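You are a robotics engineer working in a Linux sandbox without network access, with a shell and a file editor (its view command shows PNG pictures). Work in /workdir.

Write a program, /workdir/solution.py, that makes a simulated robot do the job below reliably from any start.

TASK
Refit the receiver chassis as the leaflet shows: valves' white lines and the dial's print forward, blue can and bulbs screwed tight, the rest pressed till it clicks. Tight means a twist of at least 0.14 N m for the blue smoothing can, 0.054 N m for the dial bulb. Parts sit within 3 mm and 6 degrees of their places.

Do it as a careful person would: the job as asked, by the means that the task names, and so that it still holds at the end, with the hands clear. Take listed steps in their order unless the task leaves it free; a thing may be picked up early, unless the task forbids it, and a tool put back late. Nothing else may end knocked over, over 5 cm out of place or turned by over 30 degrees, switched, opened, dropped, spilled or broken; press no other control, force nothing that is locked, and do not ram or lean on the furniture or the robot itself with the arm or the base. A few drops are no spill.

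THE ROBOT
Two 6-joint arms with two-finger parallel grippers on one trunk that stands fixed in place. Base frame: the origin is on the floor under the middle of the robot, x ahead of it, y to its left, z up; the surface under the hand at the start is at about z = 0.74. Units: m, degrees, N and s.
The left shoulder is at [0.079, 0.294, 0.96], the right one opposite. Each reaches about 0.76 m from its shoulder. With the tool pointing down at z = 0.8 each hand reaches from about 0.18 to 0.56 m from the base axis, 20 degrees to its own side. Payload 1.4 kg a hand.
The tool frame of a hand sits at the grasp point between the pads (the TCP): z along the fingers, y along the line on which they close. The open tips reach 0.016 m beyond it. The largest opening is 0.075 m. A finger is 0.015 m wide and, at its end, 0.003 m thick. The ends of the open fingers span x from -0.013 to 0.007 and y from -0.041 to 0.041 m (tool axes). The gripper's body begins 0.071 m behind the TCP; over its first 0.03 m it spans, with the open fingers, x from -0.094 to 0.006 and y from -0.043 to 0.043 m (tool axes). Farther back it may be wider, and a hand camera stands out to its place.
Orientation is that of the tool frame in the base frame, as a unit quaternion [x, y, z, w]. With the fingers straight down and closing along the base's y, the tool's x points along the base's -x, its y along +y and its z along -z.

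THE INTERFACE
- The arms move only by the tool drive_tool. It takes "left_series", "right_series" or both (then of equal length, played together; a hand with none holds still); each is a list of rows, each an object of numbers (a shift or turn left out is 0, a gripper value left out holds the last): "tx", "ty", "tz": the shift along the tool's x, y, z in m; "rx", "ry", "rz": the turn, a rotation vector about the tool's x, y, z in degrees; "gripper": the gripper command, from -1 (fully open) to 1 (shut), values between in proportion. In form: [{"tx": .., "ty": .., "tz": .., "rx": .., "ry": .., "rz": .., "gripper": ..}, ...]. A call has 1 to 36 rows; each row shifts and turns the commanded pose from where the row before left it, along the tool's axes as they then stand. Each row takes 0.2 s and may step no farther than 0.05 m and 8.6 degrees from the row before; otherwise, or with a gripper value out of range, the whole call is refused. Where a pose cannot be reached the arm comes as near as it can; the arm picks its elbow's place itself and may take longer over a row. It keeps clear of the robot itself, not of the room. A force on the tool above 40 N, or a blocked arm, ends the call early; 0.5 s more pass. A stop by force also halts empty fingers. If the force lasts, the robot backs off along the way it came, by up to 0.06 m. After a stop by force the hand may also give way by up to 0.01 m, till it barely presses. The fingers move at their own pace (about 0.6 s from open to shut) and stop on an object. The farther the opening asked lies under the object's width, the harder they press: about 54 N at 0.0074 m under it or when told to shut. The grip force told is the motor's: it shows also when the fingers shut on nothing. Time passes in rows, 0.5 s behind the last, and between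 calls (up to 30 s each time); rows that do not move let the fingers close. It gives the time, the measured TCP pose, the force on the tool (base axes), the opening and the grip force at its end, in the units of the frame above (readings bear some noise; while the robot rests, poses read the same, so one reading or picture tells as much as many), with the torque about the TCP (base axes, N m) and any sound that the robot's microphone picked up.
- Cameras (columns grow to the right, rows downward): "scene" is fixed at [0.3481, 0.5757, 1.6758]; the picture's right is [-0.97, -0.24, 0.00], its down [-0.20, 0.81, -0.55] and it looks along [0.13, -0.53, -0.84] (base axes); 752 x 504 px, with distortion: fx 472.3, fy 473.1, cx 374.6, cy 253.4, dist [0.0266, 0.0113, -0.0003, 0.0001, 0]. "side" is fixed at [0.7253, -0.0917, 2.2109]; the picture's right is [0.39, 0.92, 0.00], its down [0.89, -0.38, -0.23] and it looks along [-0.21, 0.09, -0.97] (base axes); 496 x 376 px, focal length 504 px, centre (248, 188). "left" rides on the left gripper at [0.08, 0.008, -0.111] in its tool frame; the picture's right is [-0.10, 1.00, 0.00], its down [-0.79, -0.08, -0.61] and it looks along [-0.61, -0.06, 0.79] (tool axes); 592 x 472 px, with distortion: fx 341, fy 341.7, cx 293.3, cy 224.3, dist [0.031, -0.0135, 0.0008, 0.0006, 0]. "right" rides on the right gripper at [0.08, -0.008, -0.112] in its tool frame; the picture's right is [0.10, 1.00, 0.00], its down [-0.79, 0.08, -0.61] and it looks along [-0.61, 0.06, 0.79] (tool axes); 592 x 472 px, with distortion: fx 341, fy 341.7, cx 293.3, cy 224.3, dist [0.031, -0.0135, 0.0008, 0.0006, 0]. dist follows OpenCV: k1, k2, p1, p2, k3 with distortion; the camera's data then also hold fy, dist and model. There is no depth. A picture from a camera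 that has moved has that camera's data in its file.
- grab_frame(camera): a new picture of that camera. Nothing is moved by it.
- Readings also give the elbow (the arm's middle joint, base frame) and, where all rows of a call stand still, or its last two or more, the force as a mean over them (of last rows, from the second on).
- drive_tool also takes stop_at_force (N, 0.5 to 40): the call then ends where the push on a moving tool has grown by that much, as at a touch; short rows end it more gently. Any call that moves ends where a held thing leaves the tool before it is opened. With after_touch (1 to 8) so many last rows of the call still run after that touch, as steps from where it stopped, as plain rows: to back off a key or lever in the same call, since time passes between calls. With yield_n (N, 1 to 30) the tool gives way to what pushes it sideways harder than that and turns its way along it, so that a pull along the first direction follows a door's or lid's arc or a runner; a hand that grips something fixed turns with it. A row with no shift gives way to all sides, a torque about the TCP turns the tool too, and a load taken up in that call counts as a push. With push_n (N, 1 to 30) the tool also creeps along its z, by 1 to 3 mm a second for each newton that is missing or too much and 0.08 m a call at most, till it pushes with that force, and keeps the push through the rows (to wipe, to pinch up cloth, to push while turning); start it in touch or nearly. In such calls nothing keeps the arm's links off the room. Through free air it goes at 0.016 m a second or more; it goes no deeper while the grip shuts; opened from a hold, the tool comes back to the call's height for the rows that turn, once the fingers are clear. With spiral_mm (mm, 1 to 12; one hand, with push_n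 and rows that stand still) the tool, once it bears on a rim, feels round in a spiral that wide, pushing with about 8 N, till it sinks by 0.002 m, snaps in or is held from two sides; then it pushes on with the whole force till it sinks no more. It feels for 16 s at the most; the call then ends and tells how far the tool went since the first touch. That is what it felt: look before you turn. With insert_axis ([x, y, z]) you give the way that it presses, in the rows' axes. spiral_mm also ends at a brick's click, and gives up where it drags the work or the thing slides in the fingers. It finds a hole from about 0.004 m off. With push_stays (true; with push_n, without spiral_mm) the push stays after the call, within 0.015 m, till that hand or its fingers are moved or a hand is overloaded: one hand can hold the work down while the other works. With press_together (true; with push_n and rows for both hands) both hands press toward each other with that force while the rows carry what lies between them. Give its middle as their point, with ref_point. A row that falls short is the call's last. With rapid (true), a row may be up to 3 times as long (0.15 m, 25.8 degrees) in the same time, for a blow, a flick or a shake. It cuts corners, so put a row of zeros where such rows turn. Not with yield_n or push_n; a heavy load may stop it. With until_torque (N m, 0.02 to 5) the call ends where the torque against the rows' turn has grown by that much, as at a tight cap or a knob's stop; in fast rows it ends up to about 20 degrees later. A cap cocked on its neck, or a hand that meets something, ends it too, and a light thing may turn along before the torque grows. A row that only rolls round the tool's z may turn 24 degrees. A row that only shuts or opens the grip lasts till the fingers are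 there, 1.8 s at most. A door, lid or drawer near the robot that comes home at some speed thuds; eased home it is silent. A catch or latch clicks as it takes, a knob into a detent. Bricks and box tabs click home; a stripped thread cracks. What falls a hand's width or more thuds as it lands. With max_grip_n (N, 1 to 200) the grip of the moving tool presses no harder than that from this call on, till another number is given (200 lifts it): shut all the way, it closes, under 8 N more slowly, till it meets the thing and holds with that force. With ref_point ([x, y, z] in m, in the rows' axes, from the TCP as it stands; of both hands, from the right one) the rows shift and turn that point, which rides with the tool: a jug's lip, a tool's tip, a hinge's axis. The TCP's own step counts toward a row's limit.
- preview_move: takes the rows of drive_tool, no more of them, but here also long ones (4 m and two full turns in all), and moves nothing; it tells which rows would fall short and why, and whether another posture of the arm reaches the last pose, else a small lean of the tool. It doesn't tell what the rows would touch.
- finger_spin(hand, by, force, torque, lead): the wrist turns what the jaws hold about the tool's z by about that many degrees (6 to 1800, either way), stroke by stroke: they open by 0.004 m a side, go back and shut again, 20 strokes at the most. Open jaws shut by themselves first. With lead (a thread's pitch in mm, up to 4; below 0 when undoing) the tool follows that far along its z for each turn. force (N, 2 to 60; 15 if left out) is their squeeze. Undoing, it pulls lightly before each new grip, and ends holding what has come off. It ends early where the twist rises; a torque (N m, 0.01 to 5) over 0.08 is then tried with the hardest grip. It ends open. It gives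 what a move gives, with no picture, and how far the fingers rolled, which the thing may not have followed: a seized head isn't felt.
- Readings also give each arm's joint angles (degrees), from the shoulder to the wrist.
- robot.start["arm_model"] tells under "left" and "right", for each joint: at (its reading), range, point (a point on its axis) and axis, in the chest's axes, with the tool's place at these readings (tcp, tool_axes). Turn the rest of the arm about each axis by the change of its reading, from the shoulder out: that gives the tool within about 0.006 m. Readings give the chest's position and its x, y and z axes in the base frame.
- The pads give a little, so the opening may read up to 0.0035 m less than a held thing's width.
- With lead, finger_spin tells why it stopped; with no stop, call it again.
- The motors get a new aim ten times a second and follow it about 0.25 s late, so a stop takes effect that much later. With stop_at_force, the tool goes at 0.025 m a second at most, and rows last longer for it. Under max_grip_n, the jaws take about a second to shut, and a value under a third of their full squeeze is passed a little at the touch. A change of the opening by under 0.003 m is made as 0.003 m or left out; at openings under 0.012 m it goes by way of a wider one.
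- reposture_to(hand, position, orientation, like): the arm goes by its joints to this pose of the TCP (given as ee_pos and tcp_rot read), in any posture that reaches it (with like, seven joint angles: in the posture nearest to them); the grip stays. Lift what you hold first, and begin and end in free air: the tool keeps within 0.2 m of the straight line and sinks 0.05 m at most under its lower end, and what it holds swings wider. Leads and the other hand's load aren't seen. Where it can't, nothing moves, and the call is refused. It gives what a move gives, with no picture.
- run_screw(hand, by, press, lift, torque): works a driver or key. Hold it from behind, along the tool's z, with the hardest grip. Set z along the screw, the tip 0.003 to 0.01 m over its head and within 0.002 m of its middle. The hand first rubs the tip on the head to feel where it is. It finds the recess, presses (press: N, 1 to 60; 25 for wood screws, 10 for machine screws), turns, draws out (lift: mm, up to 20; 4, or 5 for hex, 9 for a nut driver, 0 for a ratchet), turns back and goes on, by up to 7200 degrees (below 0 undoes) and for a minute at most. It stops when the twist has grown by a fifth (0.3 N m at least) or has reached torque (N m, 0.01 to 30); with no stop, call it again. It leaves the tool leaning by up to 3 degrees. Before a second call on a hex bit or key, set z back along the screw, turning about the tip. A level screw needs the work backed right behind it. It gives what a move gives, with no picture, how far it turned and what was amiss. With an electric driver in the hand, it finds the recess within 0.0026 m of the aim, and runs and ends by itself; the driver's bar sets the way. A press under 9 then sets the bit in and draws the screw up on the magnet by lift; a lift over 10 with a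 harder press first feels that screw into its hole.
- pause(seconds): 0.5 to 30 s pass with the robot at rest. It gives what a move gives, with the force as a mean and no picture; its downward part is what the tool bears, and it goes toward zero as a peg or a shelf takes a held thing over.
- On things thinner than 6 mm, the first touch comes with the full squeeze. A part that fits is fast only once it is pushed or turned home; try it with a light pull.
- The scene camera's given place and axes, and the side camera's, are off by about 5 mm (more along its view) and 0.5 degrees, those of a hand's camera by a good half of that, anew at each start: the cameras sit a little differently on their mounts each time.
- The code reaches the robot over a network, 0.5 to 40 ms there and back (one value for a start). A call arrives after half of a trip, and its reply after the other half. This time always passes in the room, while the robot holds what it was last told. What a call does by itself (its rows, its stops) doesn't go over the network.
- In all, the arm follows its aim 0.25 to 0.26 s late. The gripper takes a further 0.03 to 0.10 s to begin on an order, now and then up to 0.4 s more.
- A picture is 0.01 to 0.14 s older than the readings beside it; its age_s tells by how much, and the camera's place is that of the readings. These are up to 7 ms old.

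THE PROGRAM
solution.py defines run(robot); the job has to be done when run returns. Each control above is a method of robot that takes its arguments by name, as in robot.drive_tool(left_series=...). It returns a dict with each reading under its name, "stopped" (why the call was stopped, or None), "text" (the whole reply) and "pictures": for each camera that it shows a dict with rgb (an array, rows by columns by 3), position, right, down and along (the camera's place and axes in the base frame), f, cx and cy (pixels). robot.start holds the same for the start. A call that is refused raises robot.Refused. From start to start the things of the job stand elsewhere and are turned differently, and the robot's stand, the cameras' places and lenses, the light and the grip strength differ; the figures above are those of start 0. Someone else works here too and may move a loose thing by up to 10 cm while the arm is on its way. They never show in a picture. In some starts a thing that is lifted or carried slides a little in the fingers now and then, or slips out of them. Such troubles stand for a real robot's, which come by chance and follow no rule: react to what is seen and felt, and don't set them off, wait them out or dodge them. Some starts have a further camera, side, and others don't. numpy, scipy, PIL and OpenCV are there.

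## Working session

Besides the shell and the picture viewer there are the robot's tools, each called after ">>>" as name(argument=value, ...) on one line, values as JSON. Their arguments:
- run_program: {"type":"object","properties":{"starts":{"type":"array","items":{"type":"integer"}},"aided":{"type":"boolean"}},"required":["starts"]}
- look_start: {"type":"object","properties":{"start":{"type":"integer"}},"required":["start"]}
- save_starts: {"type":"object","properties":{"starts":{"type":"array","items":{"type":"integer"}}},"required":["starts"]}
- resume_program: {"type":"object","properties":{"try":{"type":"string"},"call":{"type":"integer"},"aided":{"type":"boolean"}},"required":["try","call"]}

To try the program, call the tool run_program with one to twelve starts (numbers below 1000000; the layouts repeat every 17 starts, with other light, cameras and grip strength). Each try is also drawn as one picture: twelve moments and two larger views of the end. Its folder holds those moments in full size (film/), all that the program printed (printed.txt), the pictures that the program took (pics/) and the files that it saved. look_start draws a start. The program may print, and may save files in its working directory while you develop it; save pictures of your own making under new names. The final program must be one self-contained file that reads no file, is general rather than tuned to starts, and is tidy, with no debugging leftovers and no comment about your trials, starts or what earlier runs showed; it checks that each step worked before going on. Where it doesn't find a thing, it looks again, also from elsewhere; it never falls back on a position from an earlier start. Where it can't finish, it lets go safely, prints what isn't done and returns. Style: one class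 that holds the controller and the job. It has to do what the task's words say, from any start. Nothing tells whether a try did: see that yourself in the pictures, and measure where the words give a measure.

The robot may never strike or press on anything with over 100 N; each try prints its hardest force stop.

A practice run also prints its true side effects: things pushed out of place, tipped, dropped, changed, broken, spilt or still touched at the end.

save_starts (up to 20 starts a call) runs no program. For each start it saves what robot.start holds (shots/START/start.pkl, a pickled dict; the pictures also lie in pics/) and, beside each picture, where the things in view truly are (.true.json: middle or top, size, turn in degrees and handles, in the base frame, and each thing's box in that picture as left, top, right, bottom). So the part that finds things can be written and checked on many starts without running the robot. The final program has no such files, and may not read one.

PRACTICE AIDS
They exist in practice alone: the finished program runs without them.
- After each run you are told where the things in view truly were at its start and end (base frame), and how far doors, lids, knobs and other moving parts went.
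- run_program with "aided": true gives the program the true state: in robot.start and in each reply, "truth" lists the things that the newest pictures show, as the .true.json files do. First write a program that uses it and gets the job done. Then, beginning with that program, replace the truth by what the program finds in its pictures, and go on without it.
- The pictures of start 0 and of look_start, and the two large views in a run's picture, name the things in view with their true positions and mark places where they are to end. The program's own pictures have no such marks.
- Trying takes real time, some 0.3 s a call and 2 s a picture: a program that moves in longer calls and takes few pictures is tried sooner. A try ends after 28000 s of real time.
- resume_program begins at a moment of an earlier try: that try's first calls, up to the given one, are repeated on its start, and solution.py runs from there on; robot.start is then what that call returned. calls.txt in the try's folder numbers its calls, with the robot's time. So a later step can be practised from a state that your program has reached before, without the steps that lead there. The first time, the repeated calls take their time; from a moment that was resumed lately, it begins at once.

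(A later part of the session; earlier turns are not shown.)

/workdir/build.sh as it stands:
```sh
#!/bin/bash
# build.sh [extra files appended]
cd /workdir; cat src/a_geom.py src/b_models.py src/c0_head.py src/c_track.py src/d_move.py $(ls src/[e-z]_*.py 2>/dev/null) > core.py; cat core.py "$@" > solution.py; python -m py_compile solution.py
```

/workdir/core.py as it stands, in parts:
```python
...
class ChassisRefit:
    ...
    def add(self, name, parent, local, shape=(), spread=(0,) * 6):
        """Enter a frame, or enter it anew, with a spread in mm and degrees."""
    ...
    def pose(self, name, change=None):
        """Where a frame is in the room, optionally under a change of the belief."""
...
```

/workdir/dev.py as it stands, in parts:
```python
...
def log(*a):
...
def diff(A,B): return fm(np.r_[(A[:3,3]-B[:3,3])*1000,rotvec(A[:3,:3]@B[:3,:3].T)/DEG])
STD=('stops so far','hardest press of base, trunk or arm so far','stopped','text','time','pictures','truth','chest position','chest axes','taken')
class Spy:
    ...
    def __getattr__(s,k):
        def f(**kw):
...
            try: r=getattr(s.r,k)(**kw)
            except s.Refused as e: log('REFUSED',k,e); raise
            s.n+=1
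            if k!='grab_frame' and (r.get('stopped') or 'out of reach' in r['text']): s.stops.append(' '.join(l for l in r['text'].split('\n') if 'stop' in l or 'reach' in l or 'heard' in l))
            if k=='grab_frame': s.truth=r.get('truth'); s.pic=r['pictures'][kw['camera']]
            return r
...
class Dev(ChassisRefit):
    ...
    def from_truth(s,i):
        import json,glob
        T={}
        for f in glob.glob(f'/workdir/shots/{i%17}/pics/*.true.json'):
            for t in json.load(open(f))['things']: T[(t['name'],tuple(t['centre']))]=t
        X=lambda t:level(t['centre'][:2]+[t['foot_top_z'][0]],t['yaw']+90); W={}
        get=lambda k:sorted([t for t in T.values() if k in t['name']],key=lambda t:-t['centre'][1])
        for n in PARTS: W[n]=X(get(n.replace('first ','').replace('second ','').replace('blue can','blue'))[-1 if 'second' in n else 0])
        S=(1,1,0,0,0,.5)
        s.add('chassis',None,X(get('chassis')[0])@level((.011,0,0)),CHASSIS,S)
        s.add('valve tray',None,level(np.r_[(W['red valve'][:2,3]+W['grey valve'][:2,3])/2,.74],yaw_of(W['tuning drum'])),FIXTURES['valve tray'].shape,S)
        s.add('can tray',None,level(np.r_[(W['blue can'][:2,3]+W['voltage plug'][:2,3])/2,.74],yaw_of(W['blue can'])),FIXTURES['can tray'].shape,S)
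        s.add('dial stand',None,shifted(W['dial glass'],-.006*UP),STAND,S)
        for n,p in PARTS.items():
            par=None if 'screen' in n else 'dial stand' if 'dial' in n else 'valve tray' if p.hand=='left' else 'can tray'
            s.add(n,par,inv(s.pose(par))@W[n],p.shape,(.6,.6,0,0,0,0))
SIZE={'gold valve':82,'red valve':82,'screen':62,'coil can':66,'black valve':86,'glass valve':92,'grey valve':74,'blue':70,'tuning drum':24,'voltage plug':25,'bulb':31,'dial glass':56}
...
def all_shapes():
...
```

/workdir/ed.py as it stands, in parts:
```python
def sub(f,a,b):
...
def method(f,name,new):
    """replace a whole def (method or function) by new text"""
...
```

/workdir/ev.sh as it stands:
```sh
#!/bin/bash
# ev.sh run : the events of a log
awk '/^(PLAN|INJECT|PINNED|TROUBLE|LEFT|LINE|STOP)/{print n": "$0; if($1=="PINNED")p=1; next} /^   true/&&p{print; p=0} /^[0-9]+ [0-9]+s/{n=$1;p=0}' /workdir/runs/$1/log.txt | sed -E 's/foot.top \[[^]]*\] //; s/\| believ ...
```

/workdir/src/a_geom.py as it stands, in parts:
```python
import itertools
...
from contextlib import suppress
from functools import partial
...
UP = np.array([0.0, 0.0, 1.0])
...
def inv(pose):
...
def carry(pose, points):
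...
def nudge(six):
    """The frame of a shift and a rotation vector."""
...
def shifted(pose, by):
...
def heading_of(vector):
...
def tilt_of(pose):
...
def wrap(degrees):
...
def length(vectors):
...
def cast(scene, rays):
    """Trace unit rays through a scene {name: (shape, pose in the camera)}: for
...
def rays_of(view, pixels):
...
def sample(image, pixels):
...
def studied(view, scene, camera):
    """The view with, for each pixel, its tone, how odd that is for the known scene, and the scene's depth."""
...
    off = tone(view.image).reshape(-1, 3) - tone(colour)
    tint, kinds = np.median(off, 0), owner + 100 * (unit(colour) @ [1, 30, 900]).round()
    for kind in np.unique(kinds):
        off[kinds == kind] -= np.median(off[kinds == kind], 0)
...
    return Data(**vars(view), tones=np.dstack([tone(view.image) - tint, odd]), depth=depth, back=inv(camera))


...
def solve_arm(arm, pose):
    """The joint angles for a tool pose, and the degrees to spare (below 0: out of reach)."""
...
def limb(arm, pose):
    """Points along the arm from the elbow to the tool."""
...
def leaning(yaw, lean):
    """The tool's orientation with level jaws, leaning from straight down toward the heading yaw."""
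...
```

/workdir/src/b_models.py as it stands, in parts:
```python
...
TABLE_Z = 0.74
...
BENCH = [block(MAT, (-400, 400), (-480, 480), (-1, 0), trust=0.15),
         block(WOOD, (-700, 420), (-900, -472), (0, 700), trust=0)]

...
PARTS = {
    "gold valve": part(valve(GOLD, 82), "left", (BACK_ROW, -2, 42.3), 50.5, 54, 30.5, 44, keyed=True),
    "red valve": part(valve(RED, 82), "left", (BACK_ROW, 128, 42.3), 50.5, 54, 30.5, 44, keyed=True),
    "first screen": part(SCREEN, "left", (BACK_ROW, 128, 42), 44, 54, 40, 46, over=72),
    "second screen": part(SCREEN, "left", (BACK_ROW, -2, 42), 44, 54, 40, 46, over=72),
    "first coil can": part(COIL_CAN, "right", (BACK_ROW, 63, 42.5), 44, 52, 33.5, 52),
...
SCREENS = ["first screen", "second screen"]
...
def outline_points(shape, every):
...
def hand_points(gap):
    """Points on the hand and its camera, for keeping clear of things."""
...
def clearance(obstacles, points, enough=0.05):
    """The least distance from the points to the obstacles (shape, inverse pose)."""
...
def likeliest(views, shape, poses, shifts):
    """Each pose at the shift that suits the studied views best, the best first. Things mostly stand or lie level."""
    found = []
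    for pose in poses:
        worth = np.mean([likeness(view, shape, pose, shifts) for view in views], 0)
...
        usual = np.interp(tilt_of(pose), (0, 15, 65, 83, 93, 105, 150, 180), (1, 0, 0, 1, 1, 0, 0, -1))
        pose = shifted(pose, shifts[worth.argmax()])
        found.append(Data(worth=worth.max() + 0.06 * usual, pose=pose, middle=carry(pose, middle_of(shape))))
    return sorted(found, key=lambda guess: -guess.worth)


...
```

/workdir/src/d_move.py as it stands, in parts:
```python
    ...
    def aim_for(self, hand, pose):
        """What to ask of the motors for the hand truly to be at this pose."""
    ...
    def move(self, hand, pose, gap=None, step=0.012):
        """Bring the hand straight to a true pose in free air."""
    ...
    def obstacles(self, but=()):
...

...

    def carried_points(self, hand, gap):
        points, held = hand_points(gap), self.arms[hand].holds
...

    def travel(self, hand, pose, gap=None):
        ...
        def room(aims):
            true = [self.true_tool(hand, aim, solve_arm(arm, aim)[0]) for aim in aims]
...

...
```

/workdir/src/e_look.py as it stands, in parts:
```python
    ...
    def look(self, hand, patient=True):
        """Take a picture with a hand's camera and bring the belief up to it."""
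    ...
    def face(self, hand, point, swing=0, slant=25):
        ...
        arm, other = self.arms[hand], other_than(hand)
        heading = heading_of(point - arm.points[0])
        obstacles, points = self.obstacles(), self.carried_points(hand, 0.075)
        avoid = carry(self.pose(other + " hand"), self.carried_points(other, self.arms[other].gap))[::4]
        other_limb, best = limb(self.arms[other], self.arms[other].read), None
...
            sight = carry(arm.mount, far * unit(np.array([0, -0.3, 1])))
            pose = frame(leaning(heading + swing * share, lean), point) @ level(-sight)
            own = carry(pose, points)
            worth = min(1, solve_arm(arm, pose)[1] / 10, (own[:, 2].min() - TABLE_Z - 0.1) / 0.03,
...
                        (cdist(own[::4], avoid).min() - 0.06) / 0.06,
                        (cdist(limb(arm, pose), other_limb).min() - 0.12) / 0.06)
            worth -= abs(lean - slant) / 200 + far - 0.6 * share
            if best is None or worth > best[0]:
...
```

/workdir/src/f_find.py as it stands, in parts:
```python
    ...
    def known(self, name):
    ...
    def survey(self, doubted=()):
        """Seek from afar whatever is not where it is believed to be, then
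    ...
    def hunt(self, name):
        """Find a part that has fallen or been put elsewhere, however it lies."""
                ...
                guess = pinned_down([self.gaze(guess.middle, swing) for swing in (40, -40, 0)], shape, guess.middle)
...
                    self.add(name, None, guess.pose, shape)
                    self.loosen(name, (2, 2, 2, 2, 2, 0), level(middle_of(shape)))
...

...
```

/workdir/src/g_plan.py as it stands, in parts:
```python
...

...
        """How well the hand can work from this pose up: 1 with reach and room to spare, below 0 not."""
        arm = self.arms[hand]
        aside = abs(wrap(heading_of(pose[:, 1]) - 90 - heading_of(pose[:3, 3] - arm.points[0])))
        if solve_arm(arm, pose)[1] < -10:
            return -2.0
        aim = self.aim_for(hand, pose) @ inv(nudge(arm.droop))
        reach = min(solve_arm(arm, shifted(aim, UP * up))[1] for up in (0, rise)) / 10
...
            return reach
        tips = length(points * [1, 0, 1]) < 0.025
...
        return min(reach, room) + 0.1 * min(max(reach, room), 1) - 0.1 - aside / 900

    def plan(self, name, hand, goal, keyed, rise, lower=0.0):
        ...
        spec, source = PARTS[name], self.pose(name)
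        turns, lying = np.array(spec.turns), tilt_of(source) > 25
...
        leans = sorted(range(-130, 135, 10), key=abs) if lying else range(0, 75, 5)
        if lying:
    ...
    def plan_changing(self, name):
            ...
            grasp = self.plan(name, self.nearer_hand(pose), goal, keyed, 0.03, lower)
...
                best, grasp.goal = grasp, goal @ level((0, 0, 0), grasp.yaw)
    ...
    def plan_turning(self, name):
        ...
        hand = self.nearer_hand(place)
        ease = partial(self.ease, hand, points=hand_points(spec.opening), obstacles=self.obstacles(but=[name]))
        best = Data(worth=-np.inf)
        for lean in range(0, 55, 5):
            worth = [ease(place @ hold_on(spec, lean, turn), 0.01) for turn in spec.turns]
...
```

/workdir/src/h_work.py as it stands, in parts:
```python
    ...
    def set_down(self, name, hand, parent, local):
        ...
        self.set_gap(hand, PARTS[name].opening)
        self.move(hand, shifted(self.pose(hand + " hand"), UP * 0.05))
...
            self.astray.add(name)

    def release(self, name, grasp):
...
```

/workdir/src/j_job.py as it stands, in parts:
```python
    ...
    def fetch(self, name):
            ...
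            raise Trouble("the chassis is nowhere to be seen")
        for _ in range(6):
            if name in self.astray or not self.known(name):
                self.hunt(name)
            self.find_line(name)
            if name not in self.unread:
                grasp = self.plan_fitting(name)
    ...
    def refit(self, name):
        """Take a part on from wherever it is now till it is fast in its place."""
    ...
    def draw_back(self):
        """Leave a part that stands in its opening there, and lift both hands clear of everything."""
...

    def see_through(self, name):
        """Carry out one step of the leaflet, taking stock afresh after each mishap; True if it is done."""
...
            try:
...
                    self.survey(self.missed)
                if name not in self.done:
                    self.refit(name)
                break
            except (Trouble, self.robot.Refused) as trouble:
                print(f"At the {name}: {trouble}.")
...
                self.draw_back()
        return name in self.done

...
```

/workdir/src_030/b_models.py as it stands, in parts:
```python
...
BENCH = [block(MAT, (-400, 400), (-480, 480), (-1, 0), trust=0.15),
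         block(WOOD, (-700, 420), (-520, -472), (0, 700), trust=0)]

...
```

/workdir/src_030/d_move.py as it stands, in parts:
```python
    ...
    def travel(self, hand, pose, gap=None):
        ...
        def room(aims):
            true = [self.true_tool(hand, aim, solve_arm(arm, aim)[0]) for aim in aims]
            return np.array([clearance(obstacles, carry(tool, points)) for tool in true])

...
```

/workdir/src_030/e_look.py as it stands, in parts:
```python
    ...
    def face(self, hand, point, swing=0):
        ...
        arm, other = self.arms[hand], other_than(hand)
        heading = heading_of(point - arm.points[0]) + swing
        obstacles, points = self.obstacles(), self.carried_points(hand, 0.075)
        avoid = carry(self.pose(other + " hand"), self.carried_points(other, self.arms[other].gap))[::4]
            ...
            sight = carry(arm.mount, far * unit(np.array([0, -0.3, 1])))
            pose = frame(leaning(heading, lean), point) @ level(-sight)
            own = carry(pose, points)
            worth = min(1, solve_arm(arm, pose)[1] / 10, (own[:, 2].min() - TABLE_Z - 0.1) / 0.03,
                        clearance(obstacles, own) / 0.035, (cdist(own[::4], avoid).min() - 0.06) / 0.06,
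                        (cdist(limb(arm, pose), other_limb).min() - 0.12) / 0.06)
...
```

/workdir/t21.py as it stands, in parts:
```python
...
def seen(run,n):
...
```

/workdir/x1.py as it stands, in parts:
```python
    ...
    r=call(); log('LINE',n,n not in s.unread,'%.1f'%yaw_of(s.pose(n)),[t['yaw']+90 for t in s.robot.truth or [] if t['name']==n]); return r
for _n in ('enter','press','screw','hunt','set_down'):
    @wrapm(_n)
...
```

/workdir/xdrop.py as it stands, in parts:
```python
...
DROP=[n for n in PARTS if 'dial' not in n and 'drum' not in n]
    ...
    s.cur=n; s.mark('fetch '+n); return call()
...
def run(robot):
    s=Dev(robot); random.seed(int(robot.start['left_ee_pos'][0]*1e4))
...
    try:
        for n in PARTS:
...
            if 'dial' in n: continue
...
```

```bash
cd /workdir && python - <<'E'
from ed import *
sub('src/a_geom.py','''    odd, depth = np.float32([length(off), np.minimum(depth, 9)]).reshape(2, *view.size.shape)
''','''    depth = np.minimum(depth, 9)
    behind, _, above = carry(inv(scene["leaflet"][1]), rays * depth[:, None]).T
    pictured = (behind > -0.03) & (np.abs(above) < 10)  # the leaflet shows parts, too
    odd, depth = np.float32([np.where(pictured, 0.5, length(off)), depth]).reshape(2, *view.size.shape)
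''')
sub('src/a_geom.py','''    depth, colour, owner = cast(scene, rays_of(view, np.argwhere(view.size >= 0)[:, ::-1]))
''','''    rays = rays_of(view, np.argwhere(view.size >= 0)[:, ::-1])
    depth, colour, owner = cast(scene, rays)
''')
sub('src/b_models.py','(-520, -472)','(-900, -472)')
sub('src/b_models.py','''        usual = np.interp''','''        worth -= 20 * np.maximum(TABLE_Z - 0.002 - carry(pose, outline_points(shape, 4))[:, 2].min() - shifts[:, 2], 0)
        usual = np.interp''')
f='src/g_plan.py'
method(f,'ease','''    def ease(self, hand, pose, rise, points, obstacles, at_tips=0.006):
        """How well the hand can work from this pose up: 1 with reach and room to spare, below 0 not."""
        arm = self.arms[hand]
        aside = abs(wrap(heading_of(pose[:, 1]) - 90 - heading_of(pose[:3, 3] - arm.points[0])))
        if solve_arm(arm, pose)[1] < -10:
            return -2.0
        aim = self.aim_for(hand, pose) @ inv(nudge(arm.droop))
        reach = min(solve_arm(arm, shifted(aim, UP * up))[1] for up in (0, rise)) / 10
        if reach < -0.5:
            return reach
        tips = length(points * [1, 0, 1]) < 0.025
        room = min(clearance(obstacles, carry(pose, points[tips]), at_tips) / at_tips,
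                   clearance(obstacles, carry(pose, points[~tips]), 0.011) / 0.011, self.elbow_room(hand, pose) / 0.01)
        return min(reach, room) + 0.1 * min(max(reach, room), 1) - 0.1 - aside / 900''')
sub(f,'''        ease = partial(self.ease, hand, points=hand_points(spec.opening), obstacles=self.obstacles(but=[name]))
        turns, lying = np.array(spec.turns), tilt_of(source) > 25
''','''        turns, lying = np.array(spec.turns), tilt_of(source) > 25
        ease = partial(self.ease, hand, points=hand_points(spec.opening), obstacles=self.obstacles(but=[name]),
                       at_tips=0.0025 if lying else 0.006)
''')
sub(f,'if grasp.ease > best.ease:','if grasp.ease > best.ease + 0.08:')
sub('src/d_move.py','''    def carried_points(''','''    def elbow_room(self, hand, pose):
        """The gap between the forearm or wrist and the bench's side wall."""
        return clearance([(BENCH[1:], inv(self.pose("bench")))], limb(self.arms[hand], pose), 0.1) - 0.045

    def carried_points(''')
sub('src/d_move.py','''return np.array([clearance(obstacles, carry(tool, points)) for tool in true])''','''return np.array([clearance(obstacles, carry(tool, points), self.elbow_room(hand, tool)) for tool in true])''')
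sub('src/e_look.py','''for lean, far in itertools.product(range(slant - 20, 60, 10), np.arange(0.26, 0.5, 0.04)):''','''for share, lean, far in itertools.product((1, 0.5, 0), range(slant - 20, 60, 10), np.arange(0.26, 0.5, 0.04)):''')
sub('src/e_look.py','''        heading = heading_of(point - arm.points[0]) + swing
''','''        heading = heading_of(point - arm.points[0])
''')
sub('src/e_look.py','leaning(heading, lean)','leaning(heading + swing * share, lean)')
sub('src/e_look.py','''                        clearance(obstacles, own) / 0.035, (cdist''','''                        clearance(obstacles, own, self.elbow_room(hand, pose)) / 0.035,
                        (cdist''')
sub('src/e_look.py','/ 200 + far','/ 200 + far - 0.6 * share')
sub('src/f_find.py','''                if guess.worth > 0.05 + 0.2 * np.mean([solid.trust for solid in shape]):
''','''                solid = self.obstacles(but=[part for part in PARTS if "valve" in part and name in SCREENS])
                if guess.worth > 0.05 + 0.18 * np.mean([s.trust for s in shape]) and clearance(solid, [guess.middle]) > 0:
''')
f='src/j_job.py'
sub(f,'''        if name in self.astray or not self.known(name):
            self.hunt(name)
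        for _ in range(6):
''','''        for _ in range(6):
            if name in self.astray or not self.known(name):
                self.hunt(name)
''')
method(f,'see_through','''    def see_through(self, name):
        """Carry out one step of the leaflet, taking stock afresh after each mishap; True if it is done."""
        self.missed, mishaps = set(), Counter()
        while sum(mishaps.values()) < 8 and 3 not in mishaps.values():
            try:
                if mishaps or not self.known("chassis"):
                    self.survey(self.missed)
                if name not in self.done:
                    self.refit(name)
                break
            except (Trouble, self.robot.Refused) as trouble:
                print(f"At the {name}: {trouble}.")
                mishaps[str(trouble)] += 1
                self.draw_back()
        return name in self.done''')
sub('src/a_geom.py','import itertools\n','import itertools\nfrom collections import Counter\n')
sub('src/h_work.py','''        self.move(hand, shifted(self.pose(hand + " hand"), UP * 0.05))
        self.look(hand)
''','''        self.move(hand, shifted(self.pose(hand + " hand"), UP * 0.05))
        if self.look(hand).seen.get(name, 1) < 0.2 or tilt_of(local) > 25:  # it may have toppled or rolled
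            self.astray.add(name)
''')
s=open('dev.py').read()
s=s.replace("            try: r=getattr(s.r,k)(**kw)\n","            if time.time()-T0>LIMIT: log('TIME UP'); raise SystemExit\n            try: r=getattr(s.r,k)(**kw)\n").replace("OVERLAYS=True","OVERLAYS=True; T0=time.time(); LIMIT=2400").replace("STD=('stops so far',","STD=('stops so far','hardest press of base, trunk or arm so far',")
open('dev.py','w').write(s)
s=open('xdrop.py').read()
s=s.replace("def run(robot):",open('xfull.py').read().split('def run')[0]+'''_hg=Dev.hunting_grounds
Dev.hunting_grounds=lambda s,l: itertools.islice(_hg(s,l),4)
def run(robot):''').replace("    try:\n        for n in PARTS:","    DROP[:]=random.sample(DROP,4); log('DROPS',DROP)\n    try:\n        for n in PARTS:\n            if not DROP: break")
open('xdrop.py','w').write(s)
E
./build.sh; cat t7.py; export OMP_NUM_THREADS=1 OPENBLAS_NUM_THREADS=1; (timeout 570 python t7.py 0,1,2,3,4,5,6,7,8 dial > v/a.txt 2>&1 & timeout 570 python t7.py 9,10,11,12,13,14,15,16 dial > v/b.txt 2>&1; wait); cat v/a.txt v/b.txt
```

```text
from t5 import *
os.chdir('/tmp')
only=[a for a in sys.argv[1:] if not a.isdigit()]
for i in [int(a) for a in sys.argv[1:] if a.isdigit()]:
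    st=pickle.load(open(f'/workdir/shots/{i}/start.pkl','rb'))
    s=Dev(Data(start=st,Refused=Exception)); s.from_truth(i); out=[]
    for n in PARTS:
        if not only or any(k.replace('_',' ') in n for k in only):
            p=s.plan_fitting(n); out.append(f'{n[:3]}{n.split()[1][:2]} {p.ease:.2f}/'+descr(p)[1][5:].replace(' turn ','/'))
        s.add(n,'chassis',inv(s.pose('chassis'))@s.seat(n),PARTS[n].shape)
    print(i,*out)
```

```bash
cd /workdir && export OMP_NUM_THREADS=1 OPENBLAS_NUM_THREADS=1; (timeout 570 python t7.py 0 1 2 3 4 5 6 7 8 > v/a.txt 2>&1 & timeout 570 python t7.py 9 10 11 12 13 14 15 16 > v/b.txt 2>&1; wait); cat v/a.txt v/b.txt | sed -E 's/ [a-z]{5} (0\.[6-9]|1\.0)[0-9]\/[-0-9]+\/[-0-9]+//g'
```

```text
0 secsc 0.49/60/-22 firco 0.56/65/-22 tundr 0.30/25/8
1 tundr 0.43/15/8
2 tundr 0.51/5/0
3 secsc 0.50/60/30 firco 0.55/65/-30 tundr 0.25/30/8
4 tundr 0.52/5/0
5 tundr 0.51/5/0
6 tundr 0.43/15/0 diagl 0.46/15/90
7 tundr 0.52/5/0 diagl 0.52/30/90
8 secsc 0.54/60/-8 firco 0.19/65/-30 tundr 0.25/30/0
9 tundr 0.41/15/8
10 secsc 0.50/60/15 firco 0.57/65/-30 tundr 0.30/25/-8
11 firco 0.47/60/-15 tundr 0.30/25/0
12 secsc 0.35/55/-15 firco 0.51/60/-15 tundr 0.30/25/0
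13 tundr 0.43/15/-8
14 tundr 0.52/5/8
15 tundr 0.36/20/-8 diagl 0.35/30/90
16 tundr 0.43/15/0
```

```bash
cd /workdir && mkdir -p /tmp/old && cat src_030/a_geom.py src_030/b_models.py src_030/c0_head.py src_030/c_track.py src_030/d_move.py src_030/[e-z]_*.py > /tmp/old/core.py && cp dev.py t5.py t7.py /tmp/old/ && grep -v "pinned_down\|_pd\|PINNED" x1.py | sed "s/,'hunt','set_down'//; /wrapm('hunt')/,\$d" > /tmp/old/x1.py && cd /tmp/old && export OMP_NUM_THREADS=1 OPENBLAS_NUM_THREADS=1; (timeout 570 python t7.py 0 1 2 3 4 5 6 7 8 > a.txt 2>&1 & timeout 570 python t7.py 9 10 11 12 13 14 15 16 > b.txt 2>&1; wait); python - <<'E'
o=(open('/tmp/old/a.txt').read()+open('/tmp/old/b.txt').read()).split('\n'); n=(open('/workdir/v/a.txt').read()+open('/workdir/v/b.txt').read()).split('\n')
for a,b in zip(o,n):
    a,b=a.split(),b.split()
    if a!=b: print(a[0],[(a[k-1],a[k],b[k]) for k in range(min(len(a),len(b))) if a[k]!=b[k]])
E
```

```text
Traceback [('last):', 'Traceback', '0'), ('Traceback', '(most', 'golva'), ('(most', 'recent', '0.96/60/-8'), ('recent', 'call', 'redva'), ('call', 'last):', '0.98/45/-15')]
File [('<module>', 'File', '1'), ('File', '"/tmp/old/t7.py",', 'golva'), ('"/tmp/old/t7.py",', 'line', '0.94/45/-15'), ('line', '1,', 'redva'), ('1,', 'in', '1.00/35/-22'), ('in', '<module>', 'firsc')]
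from [('*', 'from', '2'), ('from', 't5', 'golva'), ('t5', 'import', '0.97/40/-8'), ('import', '*', 'redva')]
File [('<module>', 'File', '3'), ('File', '"/tmp/old/t5.py",', 'golva'), ('"/tmp/old/t5.py",', 'line', '0.96/60/-8'), ('line', '1,', 'redva'), ('1,', 'in', '0.98/45/-15'), ('in', '<module>', 'firsc')]
exec(open('core.py').read()); [("exec(open('x1.py').read())", "exec(open('core.py').read());", '4'), ("exec(open('core.py').read());", "exec(open('dev.py').read());", 'golva'), ("exec(open('dev.py').read());", "exec(open('x1.py').read())", '0.96/40/-8')]
~~~~^^^^^^^^^^^^^^^^^^^^^^ [('~~~~^^^^^^^^^^^^^^^^^^^^^^', '~~~~^^^^^^^^^^^^^^^^^^^^^^', '5')]
File [('<module>', 'File', '6'), ('File', '"<string>",', 'golva'), ('"<string>",', 'line', '0.96/45/-8'), ('line', '16,', 'redva'), ('16,', 'in', '0.99/35/-22'), ('in', '<module>', 'firsc')]
File [('deco', 'File', '7'), ('File', '"<string>",', 'golva'), ('"<string>",', 'line', '0.95/40/-15'), ('line', '4,', 'redva'), ('4,', 'in', '0.99/30/-22'), ('in', 'deco', 'firsc')]
AttributeError: [("'plan_turning'?", 'AttributeError:', '8'), ('AttributeError:', 'type', 'golva'), ('type', 'object', '0.97/60/-8'), ('object', "'Dev'", 'redva'), ("'Dev'", 'has', '0.96/45/-15'), ('has', 'no', 'firsc'), ('no', 'attribute', '0.98/50/8'), ('attribute', "'plan_fitting'.", 'secsc'), ("'plan_fitting'.", 'Did', '0.54/60/-8'), ('Did', 'you', 'firco'), ('you', 'mean:', '0.19/65/-30'), ('mean:', "'plan_turning'?", 'secco')]
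Traceback [('last):', 'Traceback', '9'), ('Traceback', '(most', 'golva'), ('(most', 'recent', '0.95/45/-15'), ('recent', 'call', 'redva'), ('call', 'last):', '0.99/35/-22')]
File [('<module>', 'File', '10'), ('File', '"/tmp/old/t7.py",', 'golva'), ('"/tmp/old/t7.py",', 'line', '0.97/60/-8'), ('line', '1,', 'redva'), ('1,', 'in', '0.99/40/-30'), ('in', '<module>', 'firsc')]
from [('*', 'from', '11'), ('from', 't5', 'golva'), ('t5', 'import', '0.97/55/-8'), ('import', '*', 'redva')]
File [('<module>', 'File', '12'), ('File', '"/tmp/old/t5.py",', 'golva'), ('"/tmp/old/t5.py",', 'line', '0.96/55/-8'), ('line', '1,', 'redva'), ('1,', 'in', '0.99/45/-22'), ('in', '<module>', 'firsc')]
exec(open('core.py').read()); [("exec(open('x1.py').read())", "exec(open('core.py').read());", '13'), ("exec(open('core.py').read());", "exec(open('dev.py').read());", 'golva'), ("exec(open('dev.py').read());", "exec(open('x1.py').read())", '0.97/45/-15')]
~~~~^^^^^^^^^^^^^^^^^^^^^^ [('~~~~^^^^^^^^^^^^^^^^^^^^^^', '~~~~^^^^^^^^^^^^^^^^^^^^^^', '14')]
File [('<module>', 'File', '15'), ('File', '"<string>",', 'golva'), ('"<string>",', 'line', '0.96/50/-15'), ('line', '16,', 'redva'), ('16,', 'in', '0.99/35/-30'), ('in', '<module>', 'firsc')]
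File [('deco', 'File', '16'), ('File', '"<string>",', 'golva'), ('"<string>",', 'line', '0.97/45/-8'), ('line', '4,', 'redva'), ('4,', 'in', '0.98/35/-30'), ('in', 'deco', 'firsc')]
AttributeError: []
```

```bash
cd /tmp/old && grep -n "def plan" -A6 core.py | head -12; sed -n '/^def descr/,/return \[g.hand/p' /workdir/x1.py > x1.py; sed -i "s/s.plan_fitting(n)/s.plan(n,PARTS[n].hand)/" t7.py; python t7.py 8 2>&1 | tail -1 | cut -c1-400; grep "^8" /workdir/v/a.txt
```

```text
1225:    def plan(self, name, hand, goal):
1226-        """The most upright hold on a part that suits both where it stands and where it goes."""
1227-        spec, source = PARTS[name], self.pose(name)
1228-        ease = partial(self.ease, hand, points=hand_points(spec.opening), obstacles=self.obstacles(but=[name]))
1229-        turns, rise = np.array(spec.turns), (spec.rim + spec.over - spec.seat[2] + 10) * MM
1230-        best = Data(worth=-np.inf)
1231-        for lean, skew, back in itertools.product(range(0, 75, 5), spec.skews, spec.backs):
--
1246:    def plan_turning(self, name):
1247-        """The hold on a screwed part from which the nearer hand can turn it well and far clockwise."""
1248-        spec, place = PARTS[name], self.seat(name)
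1249-        hand = self.nearer_hand(place)
TypeError: ChassisRefit.plan() missing 1 required positional argument: 'goal'
8 golva 0.97/60/-8 redva 0.96/45/-15 firsc 0.98/50/8 secsc 0.54/60/-8 firco 0.19/65/-30 secco 1.00/50/0 blava 0.98/50/-30 glava 0.82/40/-15 greva 0.99/35/-15 bluca 1.00/30/0 tundr 0.25/30/0 volpl 0.91/15/8 firbu 0.80/45/8 secbu 1.00/20/0 diagl 0.74/50/90
```

```bash
cd /tmp/old && sed -i "s/s.plan(n,PARTS\[n\].hand)/s.plan(n,PARTS[n].hand,s.seat(n))/" t7.py; export OMP_NUM_THREADS=1 OPENBLAS_NUM_THREADS=1; (timeout 570 python t7.py 0 1 2 3 4 5 6 7 8 > a.txt 2>&1 & timeout 570 python t7.py 9 10 11 12 13 14 15 16 > b.txt 2>&1; wait); python - <<'E' | cut -c1-300 | head -20
o=(open('/tmp/old/a.txt').read()+open('/tmp/old/b.txt').read()).split('\n'); n=(open('/workdir/v/a.txt').read()+open('/workdir/v/b.txt').read()).split('\n')
for a,b in zip(o,n):
    a,b=a.split(),b.split()
    if a!=b: print(a[0],[(a[k-1],a[k],b[k]) for k in range(min(len(a),len(b))) if a[k]!=b[k]])
E
cd /workdir; ./build.sh dev.py x1.py xdrop.py
```

```text
Traceback [('last):', 'Traceback', '0'), ('Traceback', '(most', 'golva'), ('(most', 'recent', '0.96/60/-8'), ('recent', 'call', 'redva'), ('call', 'last):', '0.98/45/-15')]
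File [('<module>', 'File', '1'), ('File', '"/tmp/old/t7.py",', 'golva'), ('"/tmp/old/t7.py",', 'line', '0.94/45/-15'), ('line', '9,', 'redva'), ('9,', 'in', '1.00/35/-22'), ('in', '<module>', 'firsc')]
p=s.plan(n,PARTS[n].hand,s.seat(n)); [("','/'))", 'p=s.plan(n,PARTS[n].hand,s.seat(n));', '2'), ('p=s.plan(n,PARTS[n].hand,s.seat(n));', "out.append(f'{n[:3]}{n.split()[1][:2]}", 'golva'), ("out.append(f'{n[:3]}{n.split()[1][:2]}", "{p.ease:.2f}/'+descr(p)[1][5:].replace('", '0.97/40/-8'), ("{p.ease
^^^^^^ [('^^^^^^', '^^^^^^', '3')]
AttributeError: [("'ease'", 'AttributeError:', '4'), ('AttributeError:', "'types.SimpleNamespace'", 'golva'), ("'types.SimpleNamespace'", 'object', '0.96/40/-8'), ('object', 'has', 'redva'), ('has', 'no', '0.99/25/-22'), ('no', 'attribute', 'firsc'), ('attribute', "'ease'", '1.00/35/38')]
Traceback [('last):', 'Traceback', '5'), ('Traceback', '(most', 'golva'), ('(most', 'recent', '0.96/40/-8'), ('recent', 'call', 'redva'), ('call', 'last):', '0.99/25/-22')]
File [('<module>', 'File', '6'), ('File', '"/tmp/old/t7.py",', 'golva'), ('"/tmp/old/t7.py",', 'line', '0.96/45/-8'), ('line', '9,', 'redva'), ('9,', 'in', '0.99/35/-22'), ('in', '<module>', 'firsc')]
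p=s.plan(n,PARTS[n].hand,s.seat(n)); [("','/'))", 'p=s.plan(n,PARTS[n].hand,s.seat(n));', '7'), ('p=s.plan(n,PARTS[n].hand,s.seat(n));', "out.append(f'{n[:3]}{n.split()[1][:2]}", 'golva'), ("out.append(f'{n[:3]}{n.split()[1][:2]}", "{p.ease:.2f}/'+descr(p)[1][5:].replace('", '0.95/40/-15'), ("{p.eas
^^^^^^ [('^^^^^^', '^^^^^^', '8')]
AttributeError: [("'ease'", 'AttributeError:', '9'), ('AttributeError:', "'types.SimpleNamespace'", 'golva'), ("'types.SimpleNamespace'", 'object', '0.95/45/-15'), ('object', 'has', 'redva'), ('has', 'no', '0.99/35/-22'), ('no', 'attribute', 'firsc'), ('attribute', "'ease'", '1.00/40/-8')]
Traceback (most recent call last):
  File "<stdin>", line 4, in <module>
IndexError: list index out of range
```

```bash
cd /tmp/old && sed -i "s/p.ease:/p.worth:/" t7.py; export OMP_NUM_THREADS=1 OPENBLAS_NUM_THREADS=1; (timeout 570 python t7.py 0 1 2 3 4 5 6 7 8 > a.txt 2>&1 & timeout 570 python t7.py 9 10 11 12 13 14 15 16 > b.txt 2>&1; wait); grep -c Error a.txt || python - <<'E' | cut -c1-200 | head -20
import re
o=(open('/tmp/old/a.txt').read()+open('/tmp/old/b.txt').read()).split('\n'); n=(open('/workdir/v/a.txt').read()+open('/workdir/v/b.txt').read()).split('\n')
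for a,b in zip(o,n):
    a,b=[re.sub(r'-?\d\.\d\d/','',x).split() for x in (a,b)]
    if a!=b: print(a[0],[(a[k-1],a[k],b[k]) for k in range(min(len(a),len(b))) if a[k]!=b[k]])
E
cd /workdir
```

```text
0
6 [('diagl', '20/90', '15/90')]
8 [('diagl', '45/90', '50/90')]
15 [('diagl', '35/90', '30/90')]
```

>>> run_program(starts=[19,21], aided=true)

```text
start 19: the program ran to its end; ended at 2304 s after 745 calls; force stops 1, the hardest at 40 N; side effects: rc lamp0 is still touched; picture: runs/034_start19/film.png
truly, at the start (base frame, m): receiver chassis middle [0.528, -0.003, 0.784], turned -87.0 degrees; black dial glass middle [0.461, -0.401, 0.774], turned -154.0 degrees; red valve middle [0.542, 0.223, 0.787], turned -64.0 degrees; gold valve middle [0.478, 0.221, 0.787], turned -124.0 degrees; grey valve middle [0.541, 0.289, 0.783], turned -79.0 degrees; glass valve middle [0.605, 0.29, 0.792], turned -104.0 degrees; black valve middle [0.606, 0.224, 0.789], turned -49.0 degrees; cream tuning drum middle [0.477, 0.287, 0.758], turned -89.0 degrees; copper coil can middle [0.562, -0.225, 0.779], turned -91.0 degrees; silver valve screen middle [0.453, 0.362, 0.771], turned -93.0 degrees; copper coil can middle [0.561, -0.291, 0.779], turned -91.0 degrees; silver valve screen middle [0.703, 0.371, 0.771], turned -78.0 degrees; blue smoothing can middle [0.497, -0.29, 0.781], turned -91.0 degrees; green voltage plug middle [0.498, -0.224, 0.758], turned -91.0 degrees; dial bulb middle [0.434, -0.223, 0.761], turned -91.0 degrees; dial bulb middle [0.433, -0.289, 0.761], turned -91.0 degrees
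truly, at the end (base frame, m): receiver chassis middle [0.527, -0.003, 0.784], turned -87.0 degrees; black dial glass middle [0.461, -0.401, 0.774], turned -154.0 degrees; red valve middle [0.59, 0.128, 0.823], turned -87.0 degrees; gold valve middle [0.595, -0.002, 0.823], turned -87.0 degrees; grey valve middle [0.525, 0.059, 0.819], turned -87.0 degrees; glass valve middle [0.527, -0.005, 0.828], turned -87.0 degrees; black valve middle [0.531, -0.069, 0.826], turned -87.0 degrees; cream tuning drum middle [0.522, 0.125, 0.823], turned 153.0 degrees; copper coil can middle [0.592, 0.063, 0.816], turned -88.0 degrees; silver valve screen middle [0.589, 0.128, 0.813], turned 152.0 degrees; copper coil can middle [0.598, -0.067, 0.816], turned -42.0 degrees; silver valve screen middle [0.595, -0.002, 0.813], turned -115.0 degrees; blue smoothing can middle [0.533, -0.133, 0.818], turned -72.0 degrees; green voltage plug middle [0.779, -0.288, 0.751], turned 71.0 degrees; dial bulb middle [0.461, 0.096, 0.812], turned -15.0 degrees; dial bulb middle [0.431, -0.29, 0.761], turned -91.0 degrees
At the first screen: the first screen is not in the fingers.
At the second coil can: the second coil can is not in the fingers.
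At the voltage plug: the voltage plug is not in the fingers.
At the voltage plug: the voltage plug is nowhere to be seen.
At the voltage plug: the voltage plug is nowhere to be seen.
At the voltage plug: the voltage plug is nowhere to be seen.
FAILED voltage plug

start 21: the program ran to its end; ended at 2296 s after 639 calls; force stops 2, the hardest at 40 N; side effects: rc screen0 on the floor; picture: runs/034_start21/film.png
truly, at the start (base frame, m): receiver chassis middle [0.532, 0.009, 0.784], turned -89.0 degrees; black dial glass middle [0.522, -0.401, 0.774], turned -149.0 degrees; red valve middle [0.518, 0.227, 0.787], turned -67.0 degrees; gold valve middle [0.454, 0.229, 0.787], turned -127.0 degrees; grey valve middle [0.52, 0.293, 0.783], turned -82.0 degrees; glass valve middle [0.584, 0.291, 0.792], turned -107.0 degrees; black valve middle [0.582, 0.225, 0.789], turned -52.0 degrees; cream tuning drum middle [0.456, 0.295, 0.758], turned -92.0 degrees; copper coil can middle [0.594, -0.228, 0.779], turned -102.0 degrees; silver valve screen middle [0.495, 0.378, 0.771], turned -117.0 degrees; copper coil can middle [0.58, -0.293, 0.779], turned -102.0 degrees; silver valve screen middle [0.698, 0.261, 0.771], turned -55.0 degrees; blue smoothing can middle [0.518, -0.28, 0.781], turned -102.0 degrees; green voltage plug middle [0.531, -0.215, 0.758], turned -102.0 degrees; dial bulb middle [0.468, -0.202, 0.761], turned -102.0 degrees; dial bulb middle [0.455, -0.267, 0.761], turned -102.0 degrees
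truly, at the end (base frame, m): receiver chassis middle [0.532, 0.009, 0.784], turned -89.0 degrees; black dial glass middle [0.522, -0.401, 0.774], turned -149.0 degrees; red valve middle [0.599, 0.138, 0.823], turned -90.0 degrees; gold valve middle [0.6, 0.008, 0.823], turned -90.0 degrees; grey valve middle [0.541, 0.212, 0.771], turned -3.0 degrees; glass valve middle [0.532, 0.007, 0.828], turned -89.0 degrees; black valve middle [0.533, -0.056, 0.825], turned -89.0 degrees; cream tuning drum middle [0.456, 0.295, 0.758], turned -92.0 degrees; copper coil can middle [0.599, 0.073, 0.816], turned -97.0 degrees; copper coil can middle [0.601, -0.057, 0.816], turned -121.0 degrees; silver valve screen middle [0.6, 0.008, 0.813], turned -47.0 degrees; blue smoothing can middle [0.517, -0.28, 0.781], turned -102.0 degrees; green voltage plug middle [0.53, -0.215, 0.758], turned -102.0 degrees; dial bulb middle [0.468, -0.202, 0.761], turned -102.0 degrees; dial bulb middle [0.454, -0.267, 0.761], turned -102.0 degrees; valve stand middle [0.519, 0.26, 0.748], turned -92.0 degrees
At the first screen: the first screen is not in the fingers.
At the first screen: the first screen is nowhere to be seen.
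At the first screen: the first screen is nowhere to be seen.
At the first screen: the first screen is nowhere to be seen.
FAILED first screen
At the second coil can: the second coil can is not in the fingers.
At the grey valve: the grey valve is not in the fingers.
At the grey valve: the grey valve is nowhere to be seen.
```

```bash
cd /workdir; for r in 034_start19 034_start21; do grep DROPS runs/$r/log.txt; ./ev.sh $r 130 | grep -v "LINE\|fitting.*ease \(0\.[5-9]\|1\.\|-2\)" | sed -E 's/stops so far: [0-9]+//; s/; the commanded.*//; s/stopped in row [0-9]+//' | head -70; done
```

```text
DROPS ['voltage plug', 'second bulb', 'first screen', 'second coil can']
41: LEFT gold valve snap
67: LEFT red valve snap
76: INJECT first screen 4 24 [456 365 835]
78: TROUBLE <run_path>. first screen is not in the fingers
87: STOP left : row 5 (row 5: the arm would meet the robot's body; short by 0.021 m and 1.0 degrees)
94: STOP left : row 5 (row 5: the arm would meet the robot's body; short by 0.016 m and 1.0 degrees)
113: PINNED [641 108 775] 0.03 [621 81 761] t90/94
119: PINNED [721 53 775] 0.11 [751 38 758] t90/-109
128: PINNED [423 370 775] 1.16 [416 366 760] t93/180
   T [414 366 760] yaw -1.0 tilt 90 
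128: PLAN first screen fitting left lean -50 turn 165 yaw -300.0 ease 0.47
153: LEFT first screen snap
183: LEFT second screen snap
210: LEFT first coil can snap
219: INJECT second coil can 6 24 [559 -291 850]
221: TROUBLE <run_path>. second coil can is not in the fingers
233: PINNED [595 -296 781] 0.63 [614 -295 764] t107/-5
   T [611 -295 764] yaw -3.0 tilt 106 
233: PLAN second coil can changing right lean 130 turn 0 yaw 0.0 ease 0.82 [296 -73 757] tilt 90 to 44
264: PINNED [316 -51 772] 0.81 [321 -46 756] t90/44
   T [320 -45 757] yaw 44.0 tilt 90 
264: PLAN second coil can fitting right lean 70 turn 0 yaw 60.0 ease 0.32
287: LEFT second coil can snap
316: LEFT black valve snap
341: LEFT glass valve snap
356: STOP heard: snap , the hardest at 40 N  (left hand): the force on the tool passed its limit at
360: LEFT grey valve snapsnap
385: LEFT blue can 
385: PLAN blue can turning right lean 20 turn 98 yaw 0 skew 0 sweep 97.5 ease 0.55
465: LEFT blue can 
492: LEFT tuning drum snap
506: INJECT voltage plug 4 18 [495 -224 831]
508: TROUBLE <run_path>. voltage plug is not in the fingers
521: PINNED [591 -293 766] -0.19 [588 -291 734] t90/-92
530: PINNED [507 -198 766] 0.08 [480 -154 749] t90/82
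536: PINNED [738 -254 766] 0.06 [745 -218 756] t85/-57
543: PINNED [556 97 766] 0.12 [541 114 814] t85/35
549: PINNED [500 83 766] 0.12 [520 130 813] t87/44
556: PINNED [437 -128 766] 0.06 [468 -111 750] t85/173
562: PINNED [633 -58 766] 0.10 [614 -68 781] t87/25
562: TROUBLE <run_path>. voltage plug is nowhere to be seen
575: PINNED [478 -68 768] 0.06 [490 -85 760] t90/-36
581: PINNED [533 -18 766] 0.11 [544 -3 776] t93/65
590: PINNED [738 -254 766] 0.06 [742 -222 750] t88/76
596: PINNED [766 -317 766] 0.16 [778 -287 752] t88/-24
603: PINNED [556 97 766] 0.12 [541 115 813] t87/30
609: PINNED [493 83 768] 0.12 [521 129 814] t88/-80
616: PINNED [437 -128 766] 0.06 [468 -113 749] t85/176
622: PINNED [633 -58 766] 0.11 [620 -66 784] t0/0
622: TROUBLE <run_path>. voltage plug is nowhere to be seen
635: PINNED [478 -68 768] 0.06 [485 -66 760] t90/-43
641: PINNED [543 -68 766] 0.11 [546 -65 776] t93/-40
650: PINNED [738 -254 766] 0.06 [742 -222 750] t88/76
656: PINNED [766 -317 766] 0.18 [780 -288 751] t90/-16
663: PINNED [556 97 766] 0.12 [541 114 814] t85/35
669: PINNED [493 83 768] 0.12 [522 130 812] t93/31
676: PINNED [437 -128 766] 0.07 [468 -115 753] t82/180
682: PINNED [633 -58 766] 0.11 [615 -68 781] t87/25
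682: TROUBLE <run_path>. voltage plug is nowhere to be seen
706: LEFT first bulb 
706: PLAN first bulb turning left lean -0 turn 52 yaw 0 skew 0 sweep 180.0 ease 0.78
DROPS ['blue can', 'grey valve', 'first screen', 'second coil can']
37: LEFT gold valve snap
54: STOP heard: snap , the hardest at 40 N  (left hand): the force on the tool passed its limit at 
58: LEFT red valve snapsnap
69: INJECT first screen 2 23 [499 377 799]
71: TROUBLE <run_path>. first screen is not in the fingers
80: STOP left : row 5 (row 5: the arm would meet the robot's body; short by 0.022 m and 1.0 degrees) , the hardest 
87: STOP left : row 5 (row 5: the arm would meet the robot's body; short by 0.019 m and 1.0 degrees) , the hardest 
106: PINNED [657 116 775] 0.02 [615 92 758] t90/-90
112: PINNED [727 106 775] 0.08 [750 60 779] t83/-117
121: PINNED [325 -29 784] -0.33 [372 -72 845] t93/-63
128: PINNED [304 160 784] -0.34 [244 220 770] t3/180
135: PINNED [234 -86 784] -0.18 [192 -37 817] t121/-100
141: PINNED [234 -128 784] -0.22 [190 -90 834] t71/94
148: PINNED [689 83 786] 0.00 [733 68 788] t90/-105
154: PINNED [738 41 775] 0.06 [745 62 783] t85/-102
154: TROUBLE <run_path>. first screen is nowhere to be seen
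163: STOP left : row 5 (row 5: the arm would meet the robot's body; short by 0.02 m and 1.0 degrees) , the hardest 
170: STOP left : row 5 (row 5: the arm would meet the robot's body; short by 0.014 m and 1.0 degrees) , the hardest
189: PINNED [655 116 775] 0.02 [614 92 758] t90/-85
195: PINNED [725 106 775] 0.07 [750 59 776] t87/-120
204: PINNED [318 -29 775] -0.43 [293 12 786] t73/45
211: PINNED [304 167 784] -0.36 [255 216 762] t93/4
218: PINNED [234 -86 784] -0.17 [191 -43 827] t70/95
224: PINNED [241 -135 775] -0.29 [192 -114 821] t71/77
231: PINNED [689 83 786] -0.00 [732 67 789] t90/-107
237: PINNED [738 41 775] 0.07 [744 62 783] t87/-102
237: TROUBLE <run_path>. first screen is nowhere to be seen
246: STOP left : row 5 (row 5: the arm would meet the robot's body; short by 0.019 m and 1.0 degrees) , the hardest
253: STOP left : row 5 (row 5: the arm would meet the robot's body; short by 0.016 m and 1.0 degrees) , the hardest
272: PINNED [655 116 775] 0.02 [614 92 758] t90/-90
278: PINNED [725 106 775] 0.06 [749 60 778] t86/-120
287: PINNED [325 -29 784] -0.24 [374 19 847] t82/124
294: PINNED [304 160 784] -0.36 [244 221 770] t3/90
301: PINNED [234 -93 784] -0.17 [192 -44 819] t121/-100
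307: PINNED [234 -135 775] -0.24 [185 -110 810] t70/89
314: PINNED [689 83 786] -0.01 [736 68 787] t93/-98
321: PINNED [479 -15 786] 0.06 [485 -57 760] t88/0
321: TROUBLE <run_path>. first screen is nowhere to be seen
350: LEFT second screen snap
372: LEFT first coil can snap
385: INJECT second coil can 9 25 [604 -196 859]
387: TROUBLE <run_path>. second coil can is not in the fingers
395: STOP left : row 5 (row 5: the arm would meet the robot's body; short by 0.02 m and 1.0 degrees) , the hardest 
402: STOP left : row 5 (row 5: the arm would meet the robot's body; short by 0.017 m and 1.0 degrees) , the hardest
422: PINNED [561 -187 781] 0.68 [569 -183 766] t63/-135
   T [569 -181 765] yaw 67.0 tilt 65 
449: LEFT second coil can snap
476: LEFT black valve snap
497: STOP heard: snap , the hardest at 40 N  (left hand): the force on the tool passed its limit at
501: LEFT glass valve snapsnap
510: INJECT grey valve 10 24 [543 155 858]
512: TROUBLE <run_path>. grey valve is not in the fingers
520: STOP left : row 5 (row 5: the arm would meet the robot's body; short by 0.02 m and 1.0 degrees) , the hardest 
527: STOP left : row 5 (row 5: the arm would meet the robot's body; short by 0.016 m and 1.0 degrees) , the hardest
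546: PINNED [602 125 792] 0.13 [597 85 770] t93/135
552: PINNED [597 85 770] 0.14 [599 85 770] t90/140
561: PINNED [325 -29 770] -0.22 [283 -20 787] t0/0
568: PINNED [290 181 770] -0.28 [238 225 794] t6/149
575: PINNED [234 -72 770] -0.16 [188 -30 818] t93/-87
581: PINNED [241 -121 791] -0.18 [191 -99 789] t5/90
588: PINNED [507 90 770] 0.09 [467 105 760] t90/100
594: PINNED [675 48 792] 0.09 [640 27 800] t90/-77
594: TROUBLE <run_path>. grey valve is nowhere to be seen
603: STOP left : row 5 (row 5: the arm would meet the robot's body; short by 0.023 m and 1.0 degrees) , the hardest
610: STOP left : row 5 (row 5: the arm would meet the robot's body; short by 0.018 m and 1.0 degrees) , the hardest
629: PINNED [603 144 792] 0.09 [577 144 764] t85/12
635: PINNED [648 149 770] 0.09 [635 112 760] t90/-94
```

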